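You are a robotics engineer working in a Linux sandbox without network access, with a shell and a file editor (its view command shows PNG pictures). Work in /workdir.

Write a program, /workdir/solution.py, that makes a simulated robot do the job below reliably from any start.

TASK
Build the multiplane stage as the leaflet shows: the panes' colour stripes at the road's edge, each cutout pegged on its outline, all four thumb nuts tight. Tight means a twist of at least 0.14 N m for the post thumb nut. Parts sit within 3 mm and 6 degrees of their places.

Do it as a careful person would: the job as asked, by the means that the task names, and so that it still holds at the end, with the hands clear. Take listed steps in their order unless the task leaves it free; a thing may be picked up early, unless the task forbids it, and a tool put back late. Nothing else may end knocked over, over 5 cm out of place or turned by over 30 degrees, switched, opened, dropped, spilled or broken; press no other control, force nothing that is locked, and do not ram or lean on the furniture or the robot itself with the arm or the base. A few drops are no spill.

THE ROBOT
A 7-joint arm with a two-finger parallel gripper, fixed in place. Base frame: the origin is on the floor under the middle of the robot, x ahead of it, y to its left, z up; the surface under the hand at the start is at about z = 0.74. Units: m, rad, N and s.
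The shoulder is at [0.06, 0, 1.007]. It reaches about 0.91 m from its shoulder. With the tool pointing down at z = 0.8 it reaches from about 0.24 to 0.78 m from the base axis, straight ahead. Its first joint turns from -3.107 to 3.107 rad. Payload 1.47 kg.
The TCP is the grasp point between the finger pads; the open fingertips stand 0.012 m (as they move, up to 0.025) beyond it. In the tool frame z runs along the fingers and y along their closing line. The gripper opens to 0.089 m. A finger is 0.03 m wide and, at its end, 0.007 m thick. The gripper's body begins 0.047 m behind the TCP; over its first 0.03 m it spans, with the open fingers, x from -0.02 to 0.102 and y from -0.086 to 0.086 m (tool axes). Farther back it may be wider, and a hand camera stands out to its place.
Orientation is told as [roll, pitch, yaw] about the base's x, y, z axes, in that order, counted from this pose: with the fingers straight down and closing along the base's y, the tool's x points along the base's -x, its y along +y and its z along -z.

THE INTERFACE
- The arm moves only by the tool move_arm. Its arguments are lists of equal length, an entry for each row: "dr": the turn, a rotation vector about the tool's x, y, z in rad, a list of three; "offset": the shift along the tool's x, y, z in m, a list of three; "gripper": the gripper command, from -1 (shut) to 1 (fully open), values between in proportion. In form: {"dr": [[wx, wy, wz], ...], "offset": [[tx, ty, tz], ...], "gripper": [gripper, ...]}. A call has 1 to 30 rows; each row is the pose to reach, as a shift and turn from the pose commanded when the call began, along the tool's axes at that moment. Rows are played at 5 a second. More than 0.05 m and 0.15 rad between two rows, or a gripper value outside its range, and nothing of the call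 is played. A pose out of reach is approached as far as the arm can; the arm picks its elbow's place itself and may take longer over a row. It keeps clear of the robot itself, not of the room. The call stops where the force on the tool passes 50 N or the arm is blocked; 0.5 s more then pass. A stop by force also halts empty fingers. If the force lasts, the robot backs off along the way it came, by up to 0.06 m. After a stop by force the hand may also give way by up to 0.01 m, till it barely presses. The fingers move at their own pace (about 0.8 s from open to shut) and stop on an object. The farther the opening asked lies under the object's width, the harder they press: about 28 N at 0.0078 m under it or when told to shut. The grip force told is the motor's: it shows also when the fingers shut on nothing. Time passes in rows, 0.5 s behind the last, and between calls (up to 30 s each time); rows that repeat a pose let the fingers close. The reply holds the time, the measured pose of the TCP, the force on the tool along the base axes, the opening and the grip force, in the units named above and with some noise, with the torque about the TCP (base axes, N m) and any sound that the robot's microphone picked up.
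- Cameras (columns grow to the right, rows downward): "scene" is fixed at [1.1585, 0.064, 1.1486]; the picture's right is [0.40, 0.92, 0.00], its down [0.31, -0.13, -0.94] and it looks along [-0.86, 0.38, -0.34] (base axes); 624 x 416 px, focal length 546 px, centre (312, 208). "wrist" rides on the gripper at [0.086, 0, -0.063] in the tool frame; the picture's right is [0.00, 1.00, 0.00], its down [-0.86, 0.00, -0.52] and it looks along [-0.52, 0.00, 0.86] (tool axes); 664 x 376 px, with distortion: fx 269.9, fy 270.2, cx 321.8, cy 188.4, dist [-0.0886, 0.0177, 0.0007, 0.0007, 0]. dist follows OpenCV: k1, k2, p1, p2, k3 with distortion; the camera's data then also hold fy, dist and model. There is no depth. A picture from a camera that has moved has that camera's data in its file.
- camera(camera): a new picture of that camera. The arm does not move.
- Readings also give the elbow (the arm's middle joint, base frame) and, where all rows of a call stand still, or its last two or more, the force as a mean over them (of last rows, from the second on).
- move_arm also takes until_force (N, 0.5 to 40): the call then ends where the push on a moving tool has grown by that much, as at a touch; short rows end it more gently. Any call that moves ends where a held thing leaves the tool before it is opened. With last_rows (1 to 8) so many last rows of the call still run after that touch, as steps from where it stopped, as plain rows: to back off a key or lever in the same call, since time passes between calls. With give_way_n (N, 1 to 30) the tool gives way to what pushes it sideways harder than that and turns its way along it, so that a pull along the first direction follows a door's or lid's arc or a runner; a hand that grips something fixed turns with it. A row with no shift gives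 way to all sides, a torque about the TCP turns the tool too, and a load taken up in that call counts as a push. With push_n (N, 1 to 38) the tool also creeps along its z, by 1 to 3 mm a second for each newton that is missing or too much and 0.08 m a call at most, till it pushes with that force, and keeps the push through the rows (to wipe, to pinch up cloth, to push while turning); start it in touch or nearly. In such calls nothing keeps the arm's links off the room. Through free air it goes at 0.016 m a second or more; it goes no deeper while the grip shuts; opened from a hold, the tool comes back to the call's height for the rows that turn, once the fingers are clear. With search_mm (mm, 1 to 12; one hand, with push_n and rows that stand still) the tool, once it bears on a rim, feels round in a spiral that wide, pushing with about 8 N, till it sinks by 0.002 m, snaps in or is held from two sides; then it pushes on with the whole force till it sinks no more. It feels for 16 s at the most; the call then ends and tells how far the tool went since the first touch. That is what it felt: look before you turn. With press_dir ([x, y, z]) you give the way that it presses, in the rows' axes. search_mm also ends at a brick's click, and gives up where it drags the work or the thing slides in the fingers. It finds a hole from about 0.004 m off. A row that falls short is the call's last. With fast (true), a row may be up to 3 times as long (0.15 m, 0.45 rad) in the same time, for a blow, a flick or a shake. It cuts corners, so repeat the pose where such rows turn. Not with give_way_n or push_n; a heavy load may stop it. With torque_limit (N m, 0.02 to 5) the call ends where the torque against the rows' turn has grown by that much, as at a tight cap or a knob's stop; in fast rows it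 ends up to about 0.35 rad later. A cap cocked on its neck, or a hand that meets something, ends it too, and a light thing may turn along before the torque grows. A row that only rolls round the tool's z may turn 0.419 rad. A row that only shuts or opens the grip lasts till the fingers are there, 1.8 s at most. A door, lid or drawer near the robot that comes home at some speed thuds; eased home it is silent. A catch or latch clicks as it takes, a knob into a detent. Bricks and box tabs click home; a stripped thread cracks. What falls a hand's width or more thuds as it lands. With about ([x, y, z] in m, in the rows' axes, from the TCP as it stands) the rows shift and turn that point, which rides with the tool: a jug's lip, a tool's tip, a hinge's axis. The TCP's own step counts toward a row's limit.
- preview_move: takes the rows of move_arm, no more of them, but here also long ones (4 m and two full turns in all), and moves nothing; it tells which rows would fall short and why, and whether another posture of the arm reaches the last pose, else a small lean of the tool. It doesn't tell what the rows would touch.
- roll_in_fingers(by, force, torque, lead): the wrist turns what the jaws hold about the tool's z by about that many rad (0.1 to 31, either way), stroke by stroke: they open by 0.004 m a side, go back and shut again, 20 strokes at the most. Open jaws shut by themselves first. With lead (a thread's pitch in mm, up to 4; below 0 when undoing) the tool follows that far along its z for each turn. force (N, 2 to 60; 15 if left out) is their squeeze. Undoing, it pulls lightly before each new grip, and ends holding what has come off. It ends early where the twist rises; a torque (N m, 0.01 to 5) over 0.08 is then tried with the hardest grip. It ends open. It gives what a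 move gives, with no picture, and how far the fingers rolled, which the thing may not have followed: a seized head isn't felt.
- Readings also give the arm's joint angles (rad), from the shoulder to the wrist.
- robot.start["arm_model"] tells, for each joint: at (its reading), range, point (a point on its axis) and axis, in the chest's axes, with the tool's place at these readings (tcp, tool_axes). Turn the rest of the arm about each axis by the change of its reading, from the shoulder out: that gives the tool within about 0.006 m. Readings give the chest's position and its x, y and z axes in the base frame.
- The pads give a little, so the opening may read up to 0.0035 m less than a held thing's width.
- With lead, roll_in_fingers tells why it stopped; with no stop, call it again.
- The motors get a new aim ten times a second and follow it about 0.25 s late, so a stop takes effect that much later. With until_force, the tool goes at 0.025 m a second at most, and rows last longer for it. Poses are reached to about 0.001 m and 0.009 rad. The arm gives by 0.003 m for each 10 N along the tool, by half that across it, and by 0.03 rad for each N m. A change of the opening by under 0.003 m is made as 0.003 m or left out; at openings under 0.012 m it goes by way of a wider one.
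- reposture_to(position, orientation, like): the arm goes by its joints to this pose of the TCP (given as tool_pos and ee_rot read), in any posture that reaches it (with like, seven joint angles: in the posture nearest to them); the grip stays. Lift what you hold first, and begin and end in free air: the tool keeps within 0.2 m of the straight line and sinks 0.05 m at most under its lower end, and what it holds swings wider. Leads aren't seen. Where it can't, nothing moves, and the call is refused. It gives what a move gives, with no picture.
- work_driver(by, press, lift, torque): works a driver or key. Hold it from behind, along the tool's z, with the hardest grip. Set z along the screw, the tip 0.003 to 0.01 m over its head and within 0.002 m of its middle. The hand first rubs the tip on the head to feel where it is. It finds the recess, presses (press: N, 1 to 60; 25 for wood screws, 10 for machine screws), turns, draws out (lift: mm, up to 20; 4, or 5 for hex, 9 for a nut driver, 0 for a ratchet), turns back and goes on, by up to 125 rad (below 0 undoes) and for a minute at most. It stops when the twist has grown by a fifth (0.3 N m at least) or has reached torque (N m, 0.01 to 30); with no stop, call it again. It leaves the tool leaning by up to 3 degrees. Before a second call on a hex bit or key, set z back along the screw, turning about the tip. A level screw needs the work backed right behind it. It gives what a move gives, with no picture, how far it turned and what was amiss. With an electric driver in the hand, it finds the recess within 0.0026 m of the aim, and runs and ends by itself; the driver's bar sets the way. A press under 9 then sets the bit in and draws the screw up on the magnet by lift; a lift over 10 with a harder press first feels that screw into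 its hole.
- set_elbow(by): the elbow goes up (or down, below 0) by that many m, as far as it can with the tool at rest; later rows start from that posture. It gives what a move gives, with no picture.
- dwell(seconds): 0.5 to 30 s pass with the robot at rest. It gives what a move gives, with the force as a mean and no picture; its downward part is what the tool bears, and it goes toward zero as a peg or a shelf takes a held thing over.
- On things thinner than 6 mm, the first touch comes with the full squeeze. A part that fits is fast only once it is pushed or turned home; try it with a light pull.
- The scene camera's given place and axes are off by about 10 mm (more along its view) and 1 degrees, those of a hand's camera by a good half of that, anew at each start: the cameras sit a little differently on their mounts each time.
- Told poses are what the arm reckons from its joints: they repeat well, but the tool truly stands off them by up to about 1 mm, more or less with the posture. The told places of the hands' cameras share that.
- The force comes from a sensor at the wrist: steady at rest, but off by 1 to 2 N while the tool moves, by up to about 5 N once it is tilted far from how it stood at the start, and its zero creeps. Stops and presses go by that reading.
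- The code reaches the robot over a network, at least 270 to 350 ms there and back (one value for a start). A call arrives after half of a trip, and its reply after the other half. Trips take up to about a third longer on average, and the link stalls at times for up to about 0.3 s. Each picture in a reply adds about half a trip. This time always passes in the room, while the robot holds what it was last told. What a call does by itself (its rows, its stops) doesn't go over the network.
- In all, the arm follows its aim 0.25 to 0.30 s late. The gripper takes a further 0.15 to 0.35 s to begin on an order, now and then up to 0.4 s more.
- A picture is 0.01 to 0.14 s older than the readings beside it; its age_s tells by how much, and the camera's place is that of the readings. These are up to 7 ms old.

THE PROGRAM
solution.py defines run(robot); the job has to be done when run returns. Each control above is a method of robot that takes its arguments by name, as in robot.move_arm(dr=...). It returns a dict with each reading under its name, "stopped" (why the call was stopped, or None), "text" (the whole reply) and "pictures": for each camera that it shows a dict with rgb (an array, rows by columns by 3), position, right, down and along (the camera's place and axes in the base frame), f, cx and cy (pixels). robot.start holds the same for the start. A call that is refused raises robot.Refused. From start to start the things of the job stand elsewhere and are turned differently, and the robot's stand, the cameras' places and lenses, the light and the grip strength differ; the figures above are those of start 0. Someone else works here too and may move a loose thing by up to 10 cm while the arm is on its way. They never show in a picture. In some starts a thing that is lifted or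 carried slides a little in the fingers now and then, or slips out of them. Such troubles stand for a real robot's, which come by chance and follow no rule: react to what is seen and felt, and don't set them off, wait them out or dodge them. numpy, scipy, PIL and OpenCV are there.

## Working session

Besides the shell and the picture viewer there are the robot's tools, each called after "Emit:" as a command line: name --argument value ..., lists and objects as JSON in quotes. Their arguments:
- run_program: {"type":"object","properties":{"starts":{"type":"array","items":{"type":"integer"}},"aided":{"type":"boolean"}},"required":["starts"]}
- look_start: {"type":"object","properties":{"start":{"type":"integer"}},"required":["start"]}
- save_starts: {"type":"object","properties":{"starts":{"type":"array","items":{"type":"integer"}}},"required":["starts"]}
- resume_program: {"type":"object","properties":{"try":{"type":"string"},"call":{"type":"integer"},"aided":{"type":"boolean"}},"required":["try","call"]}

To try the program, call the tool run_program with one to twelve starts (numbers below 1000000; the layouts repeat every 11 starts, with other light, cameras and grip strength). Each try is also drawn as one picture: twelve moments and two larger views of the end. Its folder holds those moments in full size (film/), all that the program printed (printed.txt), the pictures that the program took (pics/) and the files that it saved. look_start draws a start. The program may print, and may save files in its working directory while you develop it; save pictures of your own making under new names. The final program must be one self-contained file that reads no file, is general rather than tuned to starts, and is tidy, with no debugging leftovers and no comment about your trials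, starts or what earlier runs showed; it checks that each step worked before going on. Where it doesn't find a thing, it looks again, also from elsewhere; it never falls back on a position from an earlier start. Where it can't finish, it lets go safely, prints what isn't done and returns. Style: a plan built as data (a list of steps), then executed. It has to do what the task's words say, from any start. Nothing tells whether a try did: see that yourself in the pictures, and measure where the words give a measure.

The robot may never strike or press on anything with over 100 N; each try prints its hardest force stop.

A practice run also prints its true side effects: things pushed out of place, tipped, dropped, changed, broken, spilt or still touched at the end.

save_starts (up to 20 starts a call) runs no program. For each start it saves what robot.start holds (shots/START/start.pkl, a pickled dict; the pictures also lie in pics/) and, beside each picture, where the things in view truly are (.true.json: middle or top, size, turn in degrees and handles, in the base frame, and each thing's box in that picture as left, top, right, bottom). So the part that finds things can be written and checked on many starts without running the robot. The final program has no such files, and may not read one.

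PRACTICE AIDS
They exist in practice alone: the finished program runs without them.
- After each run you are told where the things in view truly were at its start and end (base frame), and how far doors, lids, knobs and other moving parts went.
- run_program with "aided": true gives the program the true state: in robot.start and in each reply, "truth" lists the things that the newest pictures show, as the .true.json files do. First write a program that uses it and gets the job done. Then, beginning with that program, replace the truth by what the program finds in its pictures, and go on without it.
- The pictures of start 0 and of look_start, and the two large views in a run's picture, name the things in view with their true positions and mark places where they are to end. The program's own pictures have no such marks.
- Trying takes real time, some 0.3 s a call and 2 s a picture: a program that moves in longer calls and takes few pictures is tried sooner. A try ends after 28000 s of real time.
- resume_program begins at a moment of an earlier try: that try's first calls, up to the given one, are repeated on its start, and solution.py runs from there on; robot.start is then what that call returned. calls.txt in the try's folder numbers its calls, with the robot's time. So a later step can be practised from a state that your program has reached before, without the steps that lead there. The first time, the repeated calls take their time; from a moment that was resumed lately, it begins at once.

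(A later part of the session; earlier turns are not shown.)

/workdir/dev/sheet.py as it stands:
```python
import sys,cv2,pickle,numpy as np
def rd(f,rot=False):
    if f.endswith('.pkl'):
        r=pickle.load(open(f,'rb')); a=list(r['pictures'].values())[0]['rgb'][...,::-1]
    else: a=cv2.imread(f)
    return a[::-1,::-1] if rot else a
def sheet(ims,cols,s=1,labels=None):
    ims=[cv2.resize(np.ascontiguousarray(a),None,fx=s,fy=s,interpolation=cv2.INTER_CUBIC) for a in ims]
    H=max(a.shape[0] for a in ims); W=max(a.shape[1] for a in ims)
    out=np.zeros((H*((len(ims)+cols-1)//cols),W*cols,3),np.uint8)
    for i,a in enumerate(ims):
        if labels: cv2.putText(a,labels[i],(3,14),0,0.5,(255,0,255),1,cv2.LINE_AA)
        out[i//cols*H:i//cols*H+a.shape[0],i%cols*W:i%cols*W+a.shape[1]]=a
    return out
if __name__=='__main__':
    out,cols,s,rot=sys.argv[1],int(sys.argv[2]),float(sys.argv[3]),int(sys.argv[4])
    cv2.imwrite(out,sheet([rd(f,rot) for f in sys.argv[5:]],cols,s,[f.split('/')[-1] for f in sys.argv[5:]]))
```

```bash
cd /workdir; cat src/10_core.py src/20_shapes.py
```

```text
import copy

import cv2
import numpy as np
from scipy import ndimage
from scipy.spatial.transform import Rotation

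MM = 0.001
DEG = np.pi / 180
UP = np.array([0.0, 0.0, 1.0])


# ---------------------------------------------------------------- poses (4 x 4)

def pose(xyz=(0, 0, 0), turn=(0, 0, 0)):
    """A pose from a place and a rotation vector or matrix."""
    T = np.eye(4)
    turn = np.asarray(turn, float)
    T[:3, :3] = turn if turn.ndim == 2 else cv2.Rodrigues(turn)[0]
    T[:3, 3] = xyz
    return T


def flat(x, y, z, yaw=0.0):
    return pose((x, y, z), (0, 0, yaw))


def inv(T):
    return pose(-T[:3, :3].T @ T[:3, 3], T[:3, :3].T)


def apply(T, points):
    return np.asarray(points) @ T[:3, :3].T + T[:3, 3]


def rotvec(R):
    return Rotation.from_matrix(R[:3, :3]).as_rotvec()


def nudged(T, shift=(0, 0, 0), turn=(0, 0, 0)):
    """T shifted, and turned about its own origin, along the outer axes."""
    return pose(T[:3, 3] + shift, pose(turn=turn)[:3, :3] @ T[:3, :3])


def raised(T, by):
    return nudged(T, (0, 0, by))


def difference(A, B):
    """The shift and turn that nudge B onto A."""
    return np.r_[A[:3, 3] - B[:3, 3], rotvec(A[:3, :3] @ B[:3, :3].T)]


def wrap(angle):
    return (angle + np.pi) % (2 * np.pi) - np.pi


def yaw_of(T):
    return np.arctan2(T[1, 0] - T[0, 1], T[0, 0] + T[1, 1])


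def tilt_of(T):
    return np.arccos(min(1.0, abs(T[2, 2])))


def unit(v):
    v = np.asarray(v, float)
    return v / np.maximum(np.linalg.norm(v, axis=-1, keepdims=True), 1e-12)


# ---------------------------------------------------------------- pictures

class View:
    """A picture with its camera. `eye` is the camera's true pose in its told pose."""

    def __init__(self, picture, eye=None):
        self.image = np.asarray(picture["rgb"], np.float32)
        axes = np.array([picture["right"], picture["down"], picture["along"]], float).T
        self.told = pose(picture["position"], Rotation.from_matrix(axes).as_matrix())
        self.eye = np.eye(4) if eye is None else eye
        self.focal = np.array([picture["f"], picture.get("fy", picture["f"])], float)
        self.centre = np.array([picture["cx"], picture["cy"]], float) - 0.5
        self.lens = np.array(picture.get("dist", np.zeros(5)), float)
        self.clear_to = np.full(self.image.shape[:2], np.inf, np.float32)

    @property
    def pose(self):
        return self.told @ self.eye

    @property
    def place(self):
        return self.pose[:3, 3]

    def project(self, points):
        """Pixels of points in the base frame; far off the picture for those behind it."""
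        q = apply(inv(self.pose), points)
        depth = np.maximum(q[..., 2], 1e-4)
        x, y = np.clip(q[..., 0] / depth, -3, 3), np.clip(q[..., 1] / depth, -3, 3)
        k1, k2, p1, p2, k3 = self.lens
        r2 = x * x + y * y
        scale = 1 + r2 * (k1 + r2 * (k2 + r2 * k3))
        bent = np.stack([x * scale + 2 * p1 * x * y + p2 * (r2 + 2 * x * x),
                         y * scale + p1 * (r2 + 2 * y * y) + 2 * p2 * x * y], -1)
        return np.where((r2 < 4)[..., None], bent * self.focal + self.centre, -999.0)

    def rays(self, pixels):
        pixels = np.asarray(pixels, float)
        K = np.array([[self.focal[0], 0, self.centre[0]], [0, self.focal[1], self.centre[1]], [0, 0, 1]])
        xy = cv2.undistortPointsIter(pixels.reshape(-1, 1, 2), K, self.lens, None, None, (3, 20, 1e-6))
        rays = np.c_[xy.reshape(-1, 2), np.ones(len(xy))] @ self.pose[:3, :3].T
        return unit(rays).reshape(pixels.shape[:-1] + (3,))

    def on_level(self, pixels, z):
        rays = self.rays(pixels)
        return self.place + rays * ((z - self.place[2]) / np.minimum(rays[..., 2], -1e-3))[..., None]

    def hide_behind(self, T, boxes):
        """Notes for each pixel how far it sees before it meets one of the boxes (low and high corner in T)."""
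        rows, columns = self.clear_to.shape
        grid = np.stack(np.meshgrid(np.arange(0.5, columns, 2), np.arange(0.5, rows, 2)), -1)
        inverse = 1 / (self.rays(grid) @ T[:3, :3] + 1e-9).astype(np.float32)
        origin = apply(inv(T), self.place)
        nearest = np.full(grid.shape[:2], np.inf, np.float32)
        for low, high in boxes:
            a, b = (low - origin) * inverse, (high - origin) * inverse
            enter, leave = np.minimum(a, b).max(-1), np.maximum(a, b).min(-1)
            nearest = np.where((enter < leave) & (enter > 0), np.minimum(nearest, enter), nearest)
        nearest = cv2.resize(nearest.astype(np.float32), (columns, rows), interpolation=cv2.INTER_NEAREST)
        self.clear_to = np.minimum(self.clear_to, nearest)

    def shows(self, points, pixels=None, margin=3):
        pixels = self.project(points) if pixels is None else pixels
        rows, columns = self.clear_to.shape
        u, v = np.rint(pixels[..., 0]).astype(int), np.rint(pixels[..., 1]).astype(int)
        inside = (u >= margin) & (u < columns - margin) & (v >= margin) & (v < rows - margin)
        distance = np.linalg.norm(points - self.place, axis=-1)
        return inside & (distance < self.clear_to[np.clip(v, 0, rows - 1), np.clip(u, 0, columns - 1)] + 2 * MM)

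    def sample(self, pixels, image=None, how=cv2.INTER_LINEAR):
        pixels = pixels.astype(np.float32)
        return cv2.remap(self.image if image is None else image, pixels[..., 0], pixels[..., 1],
                         how, borderMode=cv2.BORDER_REPLICATE)


# ---------------------------------------------------------------- edge models and their fit

STEP, BRIGHT_LINE, DARK_INSIDE, BRIGHT_INSIDE = range(4)


def circle(x, y, radius, start=0.0, end=360.0, count=32):
    angles = np.linspace(start, end, count, endpoint=end - start < 360) * DEG
    return np.c_[x + radius * np.cos(angles), y + radius * np.sin(angles)]


def rectangle(x, y, length, width):
    return np.array([(-1, -1), (1, -1), (1, 1), (-1, 1)]) * (length / 2, width / 2) + (x, y)


def walk(corners, spacing, closed=True):
    """Evenly spaced points along a polygon, and its direction at each."""
    corners = np.asarray(corners, float)
    corners = np.vstack([corners, corners[:1]]) if closed else corners
    sides = np.diff(corners, axis=0)
    ends = np.r_[0, np.cumsum(np.linalg.norm(sides, axis=1))]
    count = max(2, round(ends[-1] / spacing))
    s = (np.arange(count) + 0.5) * ends[-1] / count
    index = np.searchsorted(ends, s) - 1
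    along = unit(sides)[index]
    return corners[index] + along * (s - ends[index])[:, None], along


class Edges:
    """Points on a thing's edges. Polygons are given anticlockwise, in mm."""

    def __init__(self):
        self.point, self.along = np.zeros((0, 3)), np.zeros((0, 3))
        self.faces, self.kind, self.weight = np.zeros((0, 2, 3)), np.zeros(0, int), np.zeros(0)

    def add(self, point, along, face_a, face_b, kind, weight):
        count = len(point)
        faces = np.stack([np.broadcast_to(f, (count, 3)) for f in (face_a, face_b)], 1)
        self.point = np.vstack([self.point, point * MM])
        self.along = np.vstack([self.along, np.broadcast_to(along, (count, 3))])
        self.faces = np.vstack([self.faces, faces])
        self.kind = np.r_[self.kind, np.full(count, kind)]
        self.weight = np.r_[self.weight, np.full(count, weight)]
        return self

    def marking(self, corners, z, kind=STEP, closed=True, spacing=2.0, weight=1.0):
        """Something printed on, or cut into, a face that looks up."""
        xy, along = walk(corners, spacing, closed)
        return self.add(np.c_[xy, np.full(len(xy), z)], np.c_[along, np.zeros(len(xy))], UP, UP, kind, weight)

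    def prism(self, corners, foot, top, spacing=2.0, foot_weight=0.3):
        xy, along = walk(corners, spacing)
        along = np.c_[along, np.zeros(len(xy))]
        outward = np.cross(along, UP)
        self.add(np.c_[xy, np.full(len(xy), top)], along, UP, outward, STEP, 1.0)
        return self.add(np.c_[xy, np.full(len(xy), foot)], along, -UP, outward, STEP, foot_weight)

    def seen(self, T, view):
        """Which points a view shows, their pixels, and the picture's direction across the edge."""
        points = apply(T, self.point)
        sight = unit(apply(inv(T), view.place) - self.point)
        pixels = view.project(points)
        facing = np.einsum("nij,nj->ni", self.faces, sight).max(1) > 0.25
        index = np.flatnonzero(facing & view.shows(points, pixels))
        ahead = view.project(points[index] + 0.3 * MM * self.along[index] @ T[:3, :3].T)
        along = unit(ahead - pixels[index])
        return index, pixels[index], np.c_[-along[:, 1], along[:, 0]]


def feel_edges(view, pixels, outward, kind, reach):
    """For each point, the shift in pixels to its likeliest edge, and that edge's contrast."""
    steps = np.arange(-2 * reach - 5, 2 * reach + 6) * 0.5
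    along = outward[:, ::-1] * (1, -1)
    line = pixels[:, None] + steps[None, :, None] * outward[:, None]
    profile = sum(view.sample(line + side * along[:, None], how=cv2.INTER_CUBIC) for side in (-1, 0, 1)) / 3
    profile = ndimage.gaussian_filter1d(profile, 0.8, axis=1)
    slope = profile[:, 4:-2] - profile[:, 2:-4]
    ridge = profile[:, 3:-3] - np.maximum(profile[:, 6:], profile[:, :-6])
    bump = profile[:, 3:-3] - (profile[:, 6:] + profile[:, :-6]) / 2
    kind = kind[:, None]
    response = np.select(
        [kind == BRIGHT_LINE, kind == DARK_INSIDE, kind == BRIGHT_INSIDE],
        [bump.mean(2) * (ridge.mean(2) > -0.3 * bump.mean(2)), slope.mean(2), -slope.mean(2)],
        np.sqrt((slope ** 2).mean(2)))
    response = np.maximum(response, 0)
    steps = steps[4:-4]
    left, middle, right = response[:, :-2], response[:, 1:-1], response[:, 2:]
    merit = np.sqrt(middle) * (middle >= left) * (middle > right) * np.exp(-0.7 * (steps / reach) ** 2)
    rows, best = np.arange(len(merit)), merit.argmax(1)
    a, b, c = left[rows, best], middle[rows, best], right[rows, best]
    shift = steps[best] + 0.25 * np.clip((a - c) / np.minimum(a - 2 * b + c, -1e-6), -1, 1)
    return shift, b * (merit[rows, best] > 0)


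class Fit:
    """A fitted pose: `score` is the share of the edges in view that lie on edges of the pictures."""

    def __init__(self, T, score, count, spread):
        self.T, self.score, self.count, self.spread = T, score, count, spread


def fit_edges(edges, T, views, sigma, reaches=(6, 4, 3, 2, 2), prior=None, eye_sigma=None):
    """Moves the pose T till the edges lie on those of the views. `sigma` tells how far, along and
    about the base's axes, it may well be from the prior. With eye_sigma the camera's mount is
    fitted too."""
    prior = T if prior is None else prior
    size = 6 if eye_sigma is None else 12
    stiffness = np.diag(1 / np.r_[sigma, [] if eye_sigma is None else eye_sigma] ** 2)
    for reach in reaches:
        rows, shifts, trusts, weights = [], [], [], []
        for view in views:
            index, pixels, outward = edges.seen(T, view)
            if len(index) < 3:
                continue
            shift, contrast = feel_edges(view, pixels, outward, edges.kind[index], reach)
            points = apply(T, edges.point[index])
            push = np.stack([((view.project(points + axis * 1e-5) - pixels) * outward).sum(1)
                             for axis in np.eye(3)], 1) / 1e-5
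            row = [push, np.cross(points - T[:3, 3], push)]
            if eye_sigma is not None:
                axes = view.pose[:3, :3]
                row += [-push @ axes, -np.cross(points - view.place, push) @ axes]
            rows.append(np.hstack(row))
            shifts.append(shift)
            trusts.append(contrast ** 2 / (contrast ** 2 + 5.0 ** 2))
            weights.append(edges.weight[index])
        if not rows:
            return Fit(T, 0.0, 0, np.asarray(sigma, float))
        J, shift, trust, weight = (np.concatenate(a) for a in (rows, shifts, trusts, weights))
        offset = np.r_[difference(T, prior), difference(views[0].eye, np.eye(4))][:size]
        step = np.zeros(size)
        for width in np.array([1.0, 0.6, 0.4, 0.3]) * reach:
            w = weight * trust / (1 + ((shift - J @ step) / width) ** 2) ** 2 / reach ** 2
            information = J.T @ (J * w[:, None]) + stiffness
            step = np.linalg.solve(information, J.T @ (w * shift) - stiffness @ offset)
        T = nudged(T, step[:3], step[3:6])
        if eye_sigma is not None:
            views[0].eye[:] = views[0].eye @ pose(step[6:9], step[9:])
    agreement = trust * np.exp(-0.5 * ((shift - J @ step) / 0.6) ** 2)
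    return Fit(T, weight @ agreement / weight.sum(), weight.sum(), np.sqrt(np.diag(np.linalg.inv(information)))[:6])


# ---------------------------------------------------------------- the kit (mm)
# A part's frame lies in the middle of its upper face; the stage's y points from the road to the sky.

TABLE_Z = 0.740
MAT_THICKNESS, PLATE_THICKNESS, PANE_THICKNESS = 9.0, 10.0, 3.0
MAT_Z = TABLE_Z + MAT_THICKNESS * MM
POST_X, POST_Y, POST_HEIGHT = 74.0, 48.0, 88.0
CUTOUT_THICKNESS, PEG_LENGTH = 8.0, 6.0
GRIP_X, GRIP_WIDTH, GRIP_LENGTH, GRIP_HEIGHT = 97.0, 12.0, 34.0, 13.0
NUT_RADIUS, NUT_HEIGHT = 10.15, 13.0


def inside(corners, spacing, margin=0.0):
    """A grid of points within a polygon, at least `margin` from its rim."""
    corners = np.asarray(corners, np.float32)
    axes = [np.arange(-(size // spacing) / 2, (size // spacing) / 2 + 0.1) * spacing + middle for size, middle
            in zip(np.ptp(corners, axis=0) - 2 * margin, (corners.min(0) + corners.max(0)) / 2)]
    return np.array([(x, y) for x in axes[0] for y in axes[1]
                     if cv2.pointPolygonTest(corners, (float(x), float(y)), True) >= margin - 1e-3])


def scattered(corners, count):
    """So many points, spread over a polygon and clear of its rim."""
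    area = cv2.contourArea(np.asarray(corners, np.float32))
    points = inside(corners, np.sqrt(area / count) / 3, margin=min(2.5, np.ptp(corners, axis=0).min() / 2.2))
    chosen = [points[0]]
    while len(chosen) < count:
        chosen.append(points[np.linalg.norm(points[:, None] - chosen, axis=2).min(1).argmax()])
    return np.array(chosen)


def at_height(xy, z):
    return np.c_[xy, np.full(len(xy), z)] * MM


def shell(corners, foot, top, spacing=4.0):
    """Points over the top and the sides of a prism."""
    rim = walk(corners, spacing)[0]
    levels = np.linspace(foot, top, int((top - foot) // (2 * spacing)) + 2)
    return np.vstack([at_height(inside(corners, spacing), top)] + [at_height(rim, z) for z in levels])


class Grasp:
    """Fingers closing along `angle` on a width, about a point, with the tips `depth` under the top."""

    def __init__(self, x, y, z, angle, width, depth, cost=0.0):
        self.point, self.angle = np.array([x, y, z]) * MM, angle * DEG
        self.width, self.depth, self.cost = width * MM, depth * MM, cost


class Shape:
    """A kind of part: its edges, its body, its coloured patches, and the ways to take it."""

    def __init__(self, name, kind, height, edges, body, patches, grasps, folds=1):
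        self.name, self.kind, self.height = name, kind, height * MM
        self.edges, self.body, self.grasps, self.folds = edges, body, grasps, folds
        spots = [(colour, at_height(scattered(corners, count), z)) for colour, corners, z, count in patches]
        self.spots = np.vstack([points for _, points in spots])
        self.spot_colours = [colour for colour, points in spots for _ in points]


def base_shape():
    x = np.linspace(-63, 63, 43)
    edges = Edges().marking(np.c_[x, -13.85 + 4.1 * np.sin((x + 15.1) * 2 * np.pi / 101.4)], 0, closed=False)
    edges.marking([(-63, -25.4), (63, -25.4)], 0, closed=False, spacing=3)
    edges.marking([(65.1, -23), (65.1, 58.2), (-65.1, 58.2), (-65.1, -23)], 0, closed=False, spacing=3)
    for middle in np.arange(-2, 3) * 26.1 - 0.55:
        edges.marking([(middle - 6, -47.3), (middle + 6, -47.3)], 0, BRIGHT_LINE, closed=False)
        for side in (-1, 1):
            end = middle + side * 7.3
            edges.marking([(end, -47.3 - side * 0.3), (end, -47.3 + side * 0.3)], 0, BRIGHT_INSIDE, closed=False)
    plate = rectangle(0, 0, 169.6, 119.6)
    edges.marking(plate, 0, spacing=4, weight=0.4)
    posts = [shell(circle(sx * POST_X, sy * POST_Y, 3, count=8), 0, POST_HEIGHT, 3) for sx in (-1, 1) for sy in (-1, 1)]
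    patches = [("sky", rectangle(0, 28, 124, 54), 0, 16), ("hill", rectangle(0, -21, 124, 6), 0, 6),
               ("road", rectangle(0, -36, 124, 14), 0, 6), ("mat", rectangle(0, -74, 170, 12), 0, 6)]
    return Shape("base", "base", PLATE_THICKNESS, edges, np.vstack(posts + [shell(plate, -PLATE_THICKNESS, 0)]), patches, [])


def riser_shape(name, colour, height):
    bar = rectangle(0, 0, 18, 118)
    edges = Edges().prism(bar, -height, 0, spacing=3)
    for side in (-1, 1):
        edges.marking(circle(0, side * POST_Y, 3.8), 0, DARK_INSIDE, spacing=1.2)
    grasps = [Grasp(0, y, 0, 0, 18, 13, abs(y) / 15) for y in (0, -12, 12, -24, 24, -36, 36, -46, 46)]
    patches = [(colour, rectangle(0, 0, 16, 84), 0, 14)] + [("hole", circle(0, side * POST_Y, 3), 0, 2) for side in (-1, 1)]
    return Shape(name, "riser", height, edges, shell(bar, -height, 0), patches, grasps, folds=2)


def cutout_shape(name, outline, pegs, patches, grasps, prints=(), folds=1):
    edges = Edges().prism(outline, -CUTOUT_THICKNESS, 0, spacing=1.5)
    for corners, closed in prints:
        edges.marking(corners, 0, closed=closed, spacing=1.5)
    height = CUTOUT_THICKNESS + PEG_LENGTH
    body = np.vstack([shell(outline, -CUTOUT_THICKNESS, 0, 3), at_height(pegs, -height)])
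    shape = Shape(name, "cutout", height, edges, body, [(colour, corners, 0, 20) for colour, corners in patches],
                  [Grasp(x, y, 0, angle, width, 6, cost) for x, y, angle, width, cost in grasps], folds)
    shape.outline, shape.pegs = np.asarray(outline, float), np.asarray(pegs, float)
    return shape


def pane_shape(name, colour, outlines):
    edges, body, patches = Edges(), [shell(rectangle(0, 0, 208, 120), -PANE_THICKNESS, 0)], []
    for side in (-1, 1):
        grip = rectangle(side * GRIP_X, 0, GRIP_WIDTH, GRIP_LENGTH)
        edges.prism(grip, 0, GRIP_HEIGHT, spacing=2.5, foot_weight=0.5)
        body.append(shell(grip, 0, GRIP_HEIGHT))
        patches.append((colour, grip, GRIP_HEIGHT, 8))
    stripe = rectangle(0, -56, 52, 3.6)
    edges.marking(stripe, 0, spacing=2.5)
    for shape, place in outlines:
        edges.marking(shape.outline + place, 0, BRIGHT_LINE, spacing=2.5)
    grasps = [Grasp(side * GRIP_X, 0, GRIP_HEIGHT, 0, GRIP_WIDTH, 11.5) for side in (-1, 1)]
    return Shape(name, "pane", PANE_THICKNESS, edges, np.vstack(body), patches + [(colour, stripe, 0, 5)], grasps)


def nut_shape():
    rim = circle(0, 0, NUT_RADIUS)
    edges = Edges().prism(rim, -NUT_HEIGHT, 0, spacing=2, foot_weight=0.15)
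    edges.marking(circle(0, 0, 3.2), 0, DARK_INSIDE, spacing=0.8)
    grasps = [Grasp(0, 0, 0, angle, 2 * NUT_RADIUS, 10) for angle in range(0, 180, 15)]
    return Shape("thumb nut", "nut", NUT_HEIGHT, edges, shell(rim, -NUT_HEIGHT, 0, 3), [("brass", rim, 0, 12), ("hole", circle(0, 0, 2), 0, 2)], grasps, folds=0)


def kit():
    disc, crown = circle(0, 0, 16), circle(0, 7, 17)
    tree = np.vstack([circle(0, 7, 17, -76.4, 256.4), [(-4, -24), (4, -24)]])
    cloud = np.vstack([circle(14, -3.5, 10, -90, 105, 14), circle(0, 0.9, 12.6, 34, 146, 10),
                       circle(-14, -3.5, 10, 75, 270, 14)])
    house = [(-18, -23), (18, -23), (18, 5.7), (0, 23), (-18, 5.7)]
    house_prints = [(rectangle(side * 10.1, -2.3, 7.5, 7.7), True) for side in (-1, 1)] + [
        ([(3.8, -22), (3.8, -9.6), (-3.8, -9.6), (-3.8, -22)], False), ([(-16, 5.7), (16, 5.7)], False)]
    ramp = [(-23, -14), (23, -14), (23, 14), (13.1, 14), (-23, -8.9)]
    cat = [(-16.6, -24), (15.4, -24), (17.5, 4.5), (1.5, 24), (-17.5, 24)]
    shapes = [
        base_shape(), nut_shape(),
        riser_shape("tall riser", "wood", 30), riser_shape("medium riser", "brown", 24),
        riser_shape("low riser", "black", 18),
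        cutout_shape("sun", disc, [(-8, 0), (8, 0)], [("yellow", disc)],
                     [(0, 0, angle, 32, 0) for angle in range(0, 180, 15)], folds=2),
        cutout_shape("cloud", cloud, [(-11, -3.5), (11, -3.5)], [("white", cloud)],
                     [(0, 0, 90, 27, 0), (0, -3.5, 0, 48, 1)]),
        cutout_shape("tree", tree, [(-9, 7), (9, 7)], [("green", crown)],
                     [(0, 7, angle, 34, abs(angle) / 40) for angle in (0, -15, 15, -28, 28)] + [(0, 0, 90, 48, 1)],
                     [(circle(0, 7, 17, 259, 281, 3), False)]),
        cutout_shape("house", house, [(-10, -6.5), (10, -6.5)], [("red", rectangle(0, -8.6, 36, 28.7))],
                     [(0, -6.5, 0, 36, 0), (0, 0, 90, 46, 1)], house_prints),
        cutout_shape("ramp", ramp, [(-11.7, -7), (11.7, -7)], [("orange", ramp)],
                     [(10, 0, 90, 28, 0), (0, -5, 0, 46, 0.5)]),
        cutout_shape("cat", cat, [(-9.5, -10.5), (9, -10.5)], [("cream", cat)],
                     [(-3, 0, 90, 48, 0), (0.2, -3, 1, 34.6, 0.3)])]
    shapes = {shape.name: shape for shape in shapes}
    for colour, outlines in OUTLINES.items():
        name = f"{colour} pane"
        shapes[name] = pane_shape(name, colour, [(shapes[cutout], place) for cutout, place in outlines.items()])
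    return shapes


OUTLINES = {"blue": {"sun": (36.0, 32.4), "cloud": (-29.7, 31.0)},
            "green": {"tree": (40.0, -0.4), "house": (-38.0, 3.7)},
            "purple": {"ramp": (31.0, -35.2), "cat": (-15.3, -18.2)}}
SHAPES = kit()
```

```bash
cd /workdir; cat src/25_search.py src/30_arm.py; cat dev/common.py dev/data.py dev/x4.py
```

```text
# ---------------------------------------------------------------- searching pictures

PALETTE = {
    "sky": [(175, 212, 238), (215, 235, 250)], "hill": [(160, 187, 152)], "road": [(140, 144, 156)],
    "mat": [(95, 130, 123)], "hole": [(35, 28, 20)],
    "wood": [(200, 165, 125)], "brown": [(130, 92, 75)], "black": [(55, 55, 62)],
    "yellow": [(220, 190, 50)], "white": [(215, 215, 225)], "green": [(60, 135, 75)], "red": [(180, 55, 60)],
    "orange": [(215, 125, 50)], "cream": [(215, 205, 190)], "blue": [(45, 95, 190)], "purple": [(125, 80, 180)],
    "brass": [(140, 120, 45), (250, 230, 120), (255, 255, 240)]}
CELL, DIRECTIONS = 3 * MM, 8


def likeness(rgb, colour):
    """How well pixels match a colour, from 0 to 1; hue counts for more than brightness."""
    logs = np.log(np.maximum(rgb, 0) + 20)
    best = 0
    for sample in np.log(np.array(PALETTE[colour], np.float32) + 20):
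        offset = logs - sample
        brightness = offset.mean(-1)
        hue = ((offset - brightness[..., None]) ** 2).sum(-1) / (0.11 + 0.22 * np.linalg.norm(sample - sample.mean())) ** 2
        best = np.maximum(best, np.exp(-0.5 * (hue + (brightness / 0.45) ** 2)))
    return best


class Chart:
    """A view laid flat on a level, as layers that tell where it shows each colour and each direction of edge."""

    def __init__(self, view, z, centre, cells):
        self.corner = np.asarray(centre[:2]) - cells * CELL / 2
        steps = (np.arange(3 * cells) + 0.5) * CELL / 3
        points = np.stack(np.broadcast_arrays(self.corner[0] + steps[None], self.corner[1] + steps[:, None], z), -1)
        pixels = view.project(points)
        shown = view.shows(points, pixels).astype(np.float32)
        picture = cv2.GaussianBlur(view.sample(pixels), (0, 0), 0.6)
        self.colours, self.shown = picture[1::3, 1::3], shown[1::3, 1::3]
        roots = np.sqrt(np.maximum(picture, 0))
        dx, dy = (cv2.Sobel(roots, cv2.CV_32F, *order) / 8 for order in ((1, 0), (0, 1)))
        cosine, sine, power = (dx * dx - dy * dy).mean(2), 2 * (dx * dy).mean(2), (dx * dx + dy * dy).mean(2)
        self.layers = {}
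        for k in range(DIRECTIONS):
            angle = 2 * np.pi * k / DIRECTIONS
            across = np.maximum(-(cosine * np.cos(angle) + sine * np.sin(angle)) / (power + 1e-9), 0)
            response = (shown * across ** 2 * power / (power + 0.22 ** 2)).astype(np.float32)
            self.layers[k] = (255 * cv2.dilate(response, np.ones((4, 4)))[1::3, 1::3]).astype(np.uint16)

    def layer(self, key):
        if key not in self.layers:
            self.layers[key] = (255 * self.shown * likeness(self.colours, key)).astype(np.uint16)
        return self.layers[key]


class Search:
    """Looks for shapes in a square of one view."""

    def __init__(self, view, centre, size):
        self.view, self.centre, self.cells, self.charts = view, centre, round(size / CELL), {}

    def chart(self, z):
        level = round(z / (4 * MM))
        if level not in self.charts:
            self.charts[level] = Chart(self.view, level * 4 * MM, self.centre, self.cells)
        return self.charts[level]

    def mean(self, points, keys, z, yaw, border):
        """For each place of a template, the mean of the layers under its points."""
        total = np.zeros((self.cells - 2 * border,) * 2, np.uint16)
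        cells = np.rint(apply(flat(0, 0, 0, yaw), points)[:, :2] / CELL).astype(int) + border
        for (i, j), height, key in zip(cells.tolist(), points[:, 2].tolist(), keys):
            total += self.chart(z + height).layer(key)[j:j + len(total), i:i + len(total)]
        return total * np.float32(1 / (255 * len(points)))

    def find(self, shape, z, count):
        """The likeliest poses of a shape that lies flat with its top at z, as (score, pose)."""
        upper = np.flatnonzero(shape.edges.faces[:, 0, 2] > 0)
        upper = upper[::int(np.ceil(len(upper) / 70))]
        points, along = shape.edges.point[upper], shape.edges.along[upper]
        radius = np.linalg.norm(np.vstack([points, shape.spots])[:, :2], axis=1).max()
        border = int(radius / CELL) + 2
        span = 2 * np.pi / shape.folds if shape.folds else 0
        best, best_yaw = 0, 0
        for yaw in np.linspace(0, span, int(span * radius / (1.3 * CELL)) + 1, endpoint=False):
            directions = np.rint((np.arctan2(along[:, 1], along[:, 0]) + yaw) * DIRECTIONS / np.pi).astype(int) % DIRECTIONS
            score = (self.mean(points, directions.tolist(), z, yaw, border)
                     * self.mean(shape.spots, shape.spot_colours, z, yaw, border))
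            best_yaw, best = np.where(score > best, yaw, best_yaw), np.maximum(score, best)
        peaks = np.argwhere((best == ndimage.maximum_filter(best, 7)) & (best > 0.04))
        peaks = sorted(map(tuple, peaks), key=lambda peak: -best[peak])[:count]
        return [(best[j, i], flat(*(self.chart(z).corner + (np.array([i, j]) + border + 0.5) * CELL), z, best_yaw[j, i]))
                for j, i in peaks]


# ---------------------------------------------------------------- the arm

FINGERS_DOWN = np.diag([-1.0, 1.0, -1.0])
MOUNT = pose((0.086, 0, -0.063), [[0, -0.8558, -0.5173], [1, 0, 0], [0, -0.5173, 0.8558]])
SHOULDER = np.array([0.06, 0.0, 1.007])
ARM_LENGTH, WRIST_OFFSET, HAND_LENGTH = 0.6487, 0.076, 0.2467
FULL_OPENING, FINGER_WIDTH = 0.089, 0.030
# A finger's thickness between two distances from its tip, and the corners of the gripper's parts, in mm.
FINGER_PROFILE = np.array([(7, 0, 5), (10, 5, 10), (14, 10, 24), (18, 24, 36), (22, 36, 45), (28, 45, 52),
                           (40, 52, 59), (53, 59, 110)])
BODY_BOXES = np.array([((-22, -53, -80), (22, 53, -46)), ((-32, -53, -100), (32, 53, -62)),
                       ((-58, -20, -125), (0, 20, -80)), ((-42, -53, -290), (42, 53, -100)),
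                       ((66, -20, -100), (112, 20, -50)), ((30, -8, -145), (95, 8, -75))])


class Trouble(Exception):
    """A step did not come off."""


def tool_axes(yaw, lean=0.0):
    """Fingers down at this yaw, leaning towards the camera's side."""
    return Rotation.from_euler("xyz", (0, lean, yaw)).as_matrix() @ FINGERS_DOWN


def tool_yaw(T):
    return yaw_of(T[:3, :3] @ FINGERS_DOWN)


def bearing(point):
    return np.arctan2(point[1] - SHOULDER[1], point[0] - SHOULDER[0])


def tip_reach(opening):
    """How far the fingertips stand beyond the TCP."""
    return np.sqrt(0.056 ** 2 - ((opening - 0.017) / 2) ** 2) - 0.0313


def wrist_pose(T):
    """The reach to spare for a tool pose, and about where the last joint then stands."""
    flange = T[:3, 3] - HAND_LENGTH * T[:3, 2] - SHOULDER
    outward = unit(flange - (flange @ T[:3, 2]) * T[:3, 2])
    spare = ARM_LENGTH - np.linalg.norm(flange - WRIST_OFFSET * outward)
    return spare, np.arctan2(-outward @ T[:3, 1], outward @ T[:3, 0])


def can_reach(T, spare=0.004, twist=2.7):
    left, angle = wrist_pose(T)
    return left >= spare and abs(angle) <= twist


def drawn_in(T, spare=0.006):
    """The pose, shifted towards the robot as far as is needed to reach it."""
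    for _ in range(4):
        missing = spare - wrist_pose(T)[0]
        if missing > 0:
            towards = unit((T[:3, 3] - HAND_LENGTH * T[:3, 2] - SHOULDER) * (1, 1, 0))
            T = nudged(T, -missing * towards)
    return T


def unwound_yaw(T):
    """The tool's yaw, counted so that it changes evenly within the range of the last joint."""
    middle = bearing(T[:3, 3] - HAND_LENGTH * T[:3, 2]) - np.pi
    return middle + wrap(tool_yaw(T) - middle)


def hand_boxes(opening, body=True):
    """The fingers, and the gripper with its camera, as boxes in the tool's frame."""
    tip, inner, boxes = tip_reach(opening), opening / 2, []
    for thickness, start, end in FINGER_PROFILE * MM:
        outer = min(inner + thickness, 0.087)
        for low, high in ((inner, outer), (-outer, -inner)):
            boxes.append(((-FINGER_WIDTH / 2, low, tip - end), (FINGER_WIDTH / 2, high, tip - start)))
    return np.vstack([boxes, BODY_BOXES[:None if body else 1] * MM])


def overlook(point, yaw, lean, distance):
    """A tool pose whose camera sees the point from this far, clear of the fingers."""
    for yaw, lean in [(yaw, lean)] + [(bearing(point) - np.pi, more * DEG) for more in (20, 30, 40, 50)]:
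        axes = tool_axes(yaw, lean)
        T = pose(point - axes @ apply(MOUNT, distance * unit((0, -0.17, 1))), axes)
        if can_reach(T, spare=-0.03):
            break
    return drawn_in(T)


def between(A, B, pivot=(0, 0, 0), step=0.04, turn=0.13):
    """Tool poses from A to B. The pivot, a point that rides with the tool, goes straight."""
    yaw_a, yaw_b = unwound_yaw(A), unwound_yaw(B)
    lean_a, lean_b = (flat(0, 0, 0, -yaw)[:3, :3] @ T[:3, :3] for yaw, T in ((yaw_a, A), (yaw_b, B)))
    tilt, start, end = rotvec(lean_a.T @ lean_b), apply(A, pivot), apply(B, pivot)
    angle = np.hypot(yaw_b - yaw_a, np.linalg.norm(tilt))
    count = int(max(1, np.ceil((np.linalg.norm(end - start) + angle * np.linalg.norm(pivot)) / step),
                    np.ceil(angle / turn)))
    poses = []
    for share in np.arange(1, count) / count:
        axes = flat(0, 0, 0, yaw_a + share * (yaw_b - yaw_a))[:3, :3] @ lean_a @ pose(turn=share * tilt)[:3, :3]
        poses.append(pose(start + share * (end - start) - axes @ pivot, axes))
    return poses + [B]


class Arm:
    """Moves by poses in the base frame, and keeps track of the pose last commanded."""

    def __init__(self, robot):
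        self.robot, self.reading = robot, robot.start
        self.eye, self.bias = np.eye(4), np.zeros(6)
        self.width = FULL_OPENING
        self.first_view = self.look()
        self.aim = self.T

    @property
    def told(self):
        return pose(self.reading["tool_pos"], Rotation.from_euler("xyz", self.reading["ee_rot"]).as_matrix() @ FINGERS_DOWN)

    @property
    def T(self):
        return nudged(self.told, self.bias[:3], self.bias[3:])

    @property
    def opening(self):
        return self.reading["opening"]

    def view_of(self, picture):
        view = View(picture, self.eye)
        view.tool = view.told @ inv(MOUNT)
        view.hide_behind(view.tool, hand_boxes(self.opening + 0.001, body=False))
        self.bias = difference(view.tool, self.told)
        return view

    def look(self):
        return self.view_of(self.robot.camera(camera="wrist")["pictures"]["wrist"])

    def adopt(self, reply):
        """Takes over the reply of a call that moved the tool by itself."""
        self.reading = reply
        self.aim = self.T
        return reply

    def follow(self, poses, **options):
        """Plays the poses as rows; returns why they were stopped, or None."""
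        grip = float(np.clip(2 * self.width / FULL_OPENING - 1, -1, 1))
        for first in range(0, len(poses), 20):
            batch = poses[first:first + 20]
            rows = [inv(self.aim) @ T for T in batch]
            start = self.aim
            self.reading = self.robot.move_arm(dr=[rotvec(row).tolist() for row in rows],
                                               offset=[row[:3, 3].tolist() for row in rows],
                                               gripper=[grip] * len(rows), **options)
            self.aim = batch[-1]
            if self.reading["stopped"]:
                line = unit(batch[-1][:3, 3] - start[:3, 3])
                self.aim = nudged(start, line * (line @ (self.T[:3, 3] - start[:3, 3])))
            error = difference(self.T, self.aim)
            if np.linalg.norm(error[:3]) > 4 * MM or np.linalg.norm(error[3:]) > 0.025:
                self.aim = self.T
            elif not options and np.linalg.norm(batch[-1][:3, 3] - start[:3, 3]) > 0.03:
                self.aim = nudged(self.aim, 0.2 * error[:3], 0.2 * error[3:])
            if self.reading["stopped"]:
                return self.reading["stopped"]
        return None

    def move(self, *goals, pivot=(0, 0, 0), step=0.04, **options):
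        """Goes through the goals in straight lines, drawing in what lies out of reach between them."""
        poses = [self.aim]
        for goal in goals:
            leg = between(poses[-1], goal, pivot, step)
            for T in [drawn_in(T, 0.002) for T in leg[:-1]] + [goal]:
                poses += between(poses[-1], T, step=0.049, turn=0.148)
        return self.follow(poses[1:], **options)

    def slide(self, shift, force, step):
        """Shifts the tool slowly; tells whether it met something on the way."""
        count = int(np.ceil(np.linalg.norm(shift) / step))
        poses = [nudged(self.aim, np.asarray(shift) * k / count) for k in range(1, count + 1)]
        return self.follow(poses, until_force=force) is not None

    def set_opening(self, width):
        self.width = width
        self.follow([self.aim] * 2)

    def weigh(self):
        """The force on the tool at rest."""
        self.reading = self.robot.dwell(seconds=0.5)
        return np.array(self.reading["mean force"])

    def settle(self, goal, points, tolerance=0.45 * MM, tries=6):
        """Brings the points, which ride with the tool, sideways onto their places for the goal pose.
        The joints stick over short ways, so each correction is run up to from above."""
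        for _ in range(tries):
            error = np.linalg.norm((apply(self.T, points) - apply(goal, points))[:, :2], axis=1).max()
            if error < tolerance and abs(self.T[2, 3] - goal[2, 3]) < 1.5 * MM:
                break
            miss, offset = difference(goal, self.T), difference(self.aim, self.T)
            aim = nudged(self.aim, miss[:3] - 0.4 * offset[:3], miss[3:] - 0.4 * offset[3:])
            self.move(nudged(aim, (0, 0, 3 * MM), (0, 0, 0.012)), aim)
        return error
import sys,pickle,glob,json,os
import numpy as np,cv2
np.set_printoptions(precision=4,suppress=True,linewidth=160)
def src(*names):
    g={}
    for f in sorted(glob.glob('/workdir/src/*.py')):
        if not names or os.path.basename(f)[:2] in names: exec(compile(open(f).read(),f,'exec'),g)
    g.pop('__builtins__'); 
    import builtins; g['__builtins__']=builtins
    return g
def pic(f):
    if f.endswith('.pkl'):
        r=pickle.load(open(f,'rb')); return r['pictures'].get('wrist') or r['pictures']['scene']
    p=json.load(open(f[:-4]+'.json')); p['rgb']=cv2.imread(f)[...,::-1].copy(); return p
def overlay(view,items,s=2,crop=None):
    im=cv2.resize(np.clip(view.image,0,255).astype(np.uint8)[...,::-1],None,fx=s,fy=s,interpolation=cv2.INTER_CUBIC); allp=[]
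    for e,T in items:
        i,p,o=e.seen(T,view); allp.append(p)
        for u,v in (p+0.5)*s-0.5: cv2.circle(im,(int(u*16),int(v*16)),12,(255,0,255),-1,cv2.LINE_AA,4)
    if crop:
        p=np.vstack(allp); c=((p.min(0)+p.max(0))/2*s).astype(int) if len(p) else np.array([332*s,188*s],int)
        w,h=crop; im=cv2.copyMakeBorder(im,h,h,w,w,0); im=im[c[1]+h//2:c[1]+h//2+h,c[0]+w//2:c[0]+w//2+w]
    return im
def rect(view,T,w,h,res):
    u,v=np.meshgrid((np.arange(int(round(w/res)))+.5)*res-w/2,h/2-(np.arange(int(round(h/res)))+.5)*res)
    P=np.stack([u,v,0*u],-1)*1e-3@T[:3,:3].T+T[:3,3]; uv=view.project(P)
    return view.sample(uv,how=cv2.INTER_CUBIC),view.shows(P,uv)
def ruler(im,w,h,res,step=10,lines=False):
    im=np.ascontiguousarray(np.clip(im,0,255).astype(np.uint8)[...,::-1])
    for k in range(-50,51):
        x=int(round((k*step+w/2)/res-.5)); y=int(round((h/2-k*step)/res-.5))
        if 0<=x<im.shape[1]: cv2.line(im,(x,0),(x,8),(255,0,255),1); cv2.putText(im,str(k*step),(x-8,20),0,0.35,(255,0,255),1)
        if 0<=y<im.shape[0]: cv2.line(im,(0,y),(8,y),(255,0,255),1); cv2.putText(im,str(k*step),(10,y+4),0,0.35,(255,0,255),1)
    return im
from sheet import sheet
from common import *
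def load(g,k):
    f=sorted(glob.glob(f'/workdir/runs/*_start{k}/data.pkl'))[-1]; d=pickle.load(open(f,'rb')); V=[]
    for tag,p,op,tr in d['log']:
        v=g['View'](p,d['eye']); v.tool=v.told@g['inv'](g['MOUNT']); v.hide_behind(v.tool,g['hand_boxes'](op+.001,False)); v.tag=tag; V.append(v)
    d['V']=V
    th=json.load(open(glob.glob(f'/workdir/shots/{k%11}/pics/*wrist.true.json')[0]))['things']
    def nm(n):
        return n.replace(' cutout','').replace('skating ','').replace('post ','') if 'pane' not in n else n.split()[2]+' pane'
    d['things']=[dict(t,name=nm(t['name'])) for t in th]
    return d

import pickle
def travel(a,goal,z=0.90):
    r=a.move(raised(a.aim,max(0,z-a.aim[2,3])),raised(goal,max(0,z-goal[2,3])),goal)
    e=np.array(a.reading['elbow'])-SHOULDER; b=bearing(a.T[:3,3]-HAND_LENGTH*a.T[:3,2])
    print('at',a.T[:3,3].round(3),'err',(difference(a.T,goal)*1000).round(1),'q',a.reading['joint angles'],'tw %.2f'%wrist_pose(a.T)[1],'swivel %.3f'%(e[1]*np.cos(b)-e[0]*np.sin(b)),a.reading['clock'],r)
def run(robot):
    a=Arm(robot); base=SHAPES['base']; Z=0.759; log=[]; truth={}
    def look(tag):
        p=robot.camera(camera='wrist'); v=a.view_of(p['pictures']['wrist']); log.append((tag,p['pictures']['wrist'],a.opening,p.get('truth'))); return v
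    sv=View(robot.start['pictures']['scene'])
    g=sorted([c for v in (sv,a.first_view) for c in Search(v,v.on_level(v.centre+(0,20),Z),1.2).find(base,Z,2)],key=lambda c:-c[0])
    S=g[0][1]
    travel(a,overlook(S[:3,3],bearing(S[:3,3])-np.pi,20*DEG,0.30)); V=[look('first')]
    c=Search(V[0],S[:3,3],0.6).find(base,Z,1); print(c[0][0]); S=c[0][1]
    mid=bearing(S[:3,3])-np.pi
    for yaw,lean in ((-90,20),(-45,-10),(45,-10),(90,20)):
        travel(a,overlook(S[:3,3],mid+yaw*DEG,lean*DEG,0.23)); V.append(look('cal'))
    f=fit_edges(base.edges,S,V,[.02,.02,.003,.001,.001,.1],(16,16,12,12,8,6,4,3,2,2,2),eye_sigma=[.006]*3+[.012]*3)
    S=f.T; print('CAL',f.score,S[:3,3],rotvec(S),difference(a.eye,np.eye(4))*1000)
    t=a.reading['clock']; r=a.adopt(robot.set_elbow(by=0.2)); print(r['text'],r['clock']-t)
    for x in (-0.27,-0.05,0.17,0.39):
        travel(a,overlook(apply(S,(x,-0.075,0)),yaw_of(S)-np.pi/2,20*DEG,0.32)); look('survey')
    pickle.dump(dict(log=log,S=S,eye=a.eye,truth=robot.start.get('truth')),open('data.pkl','wb'))
```

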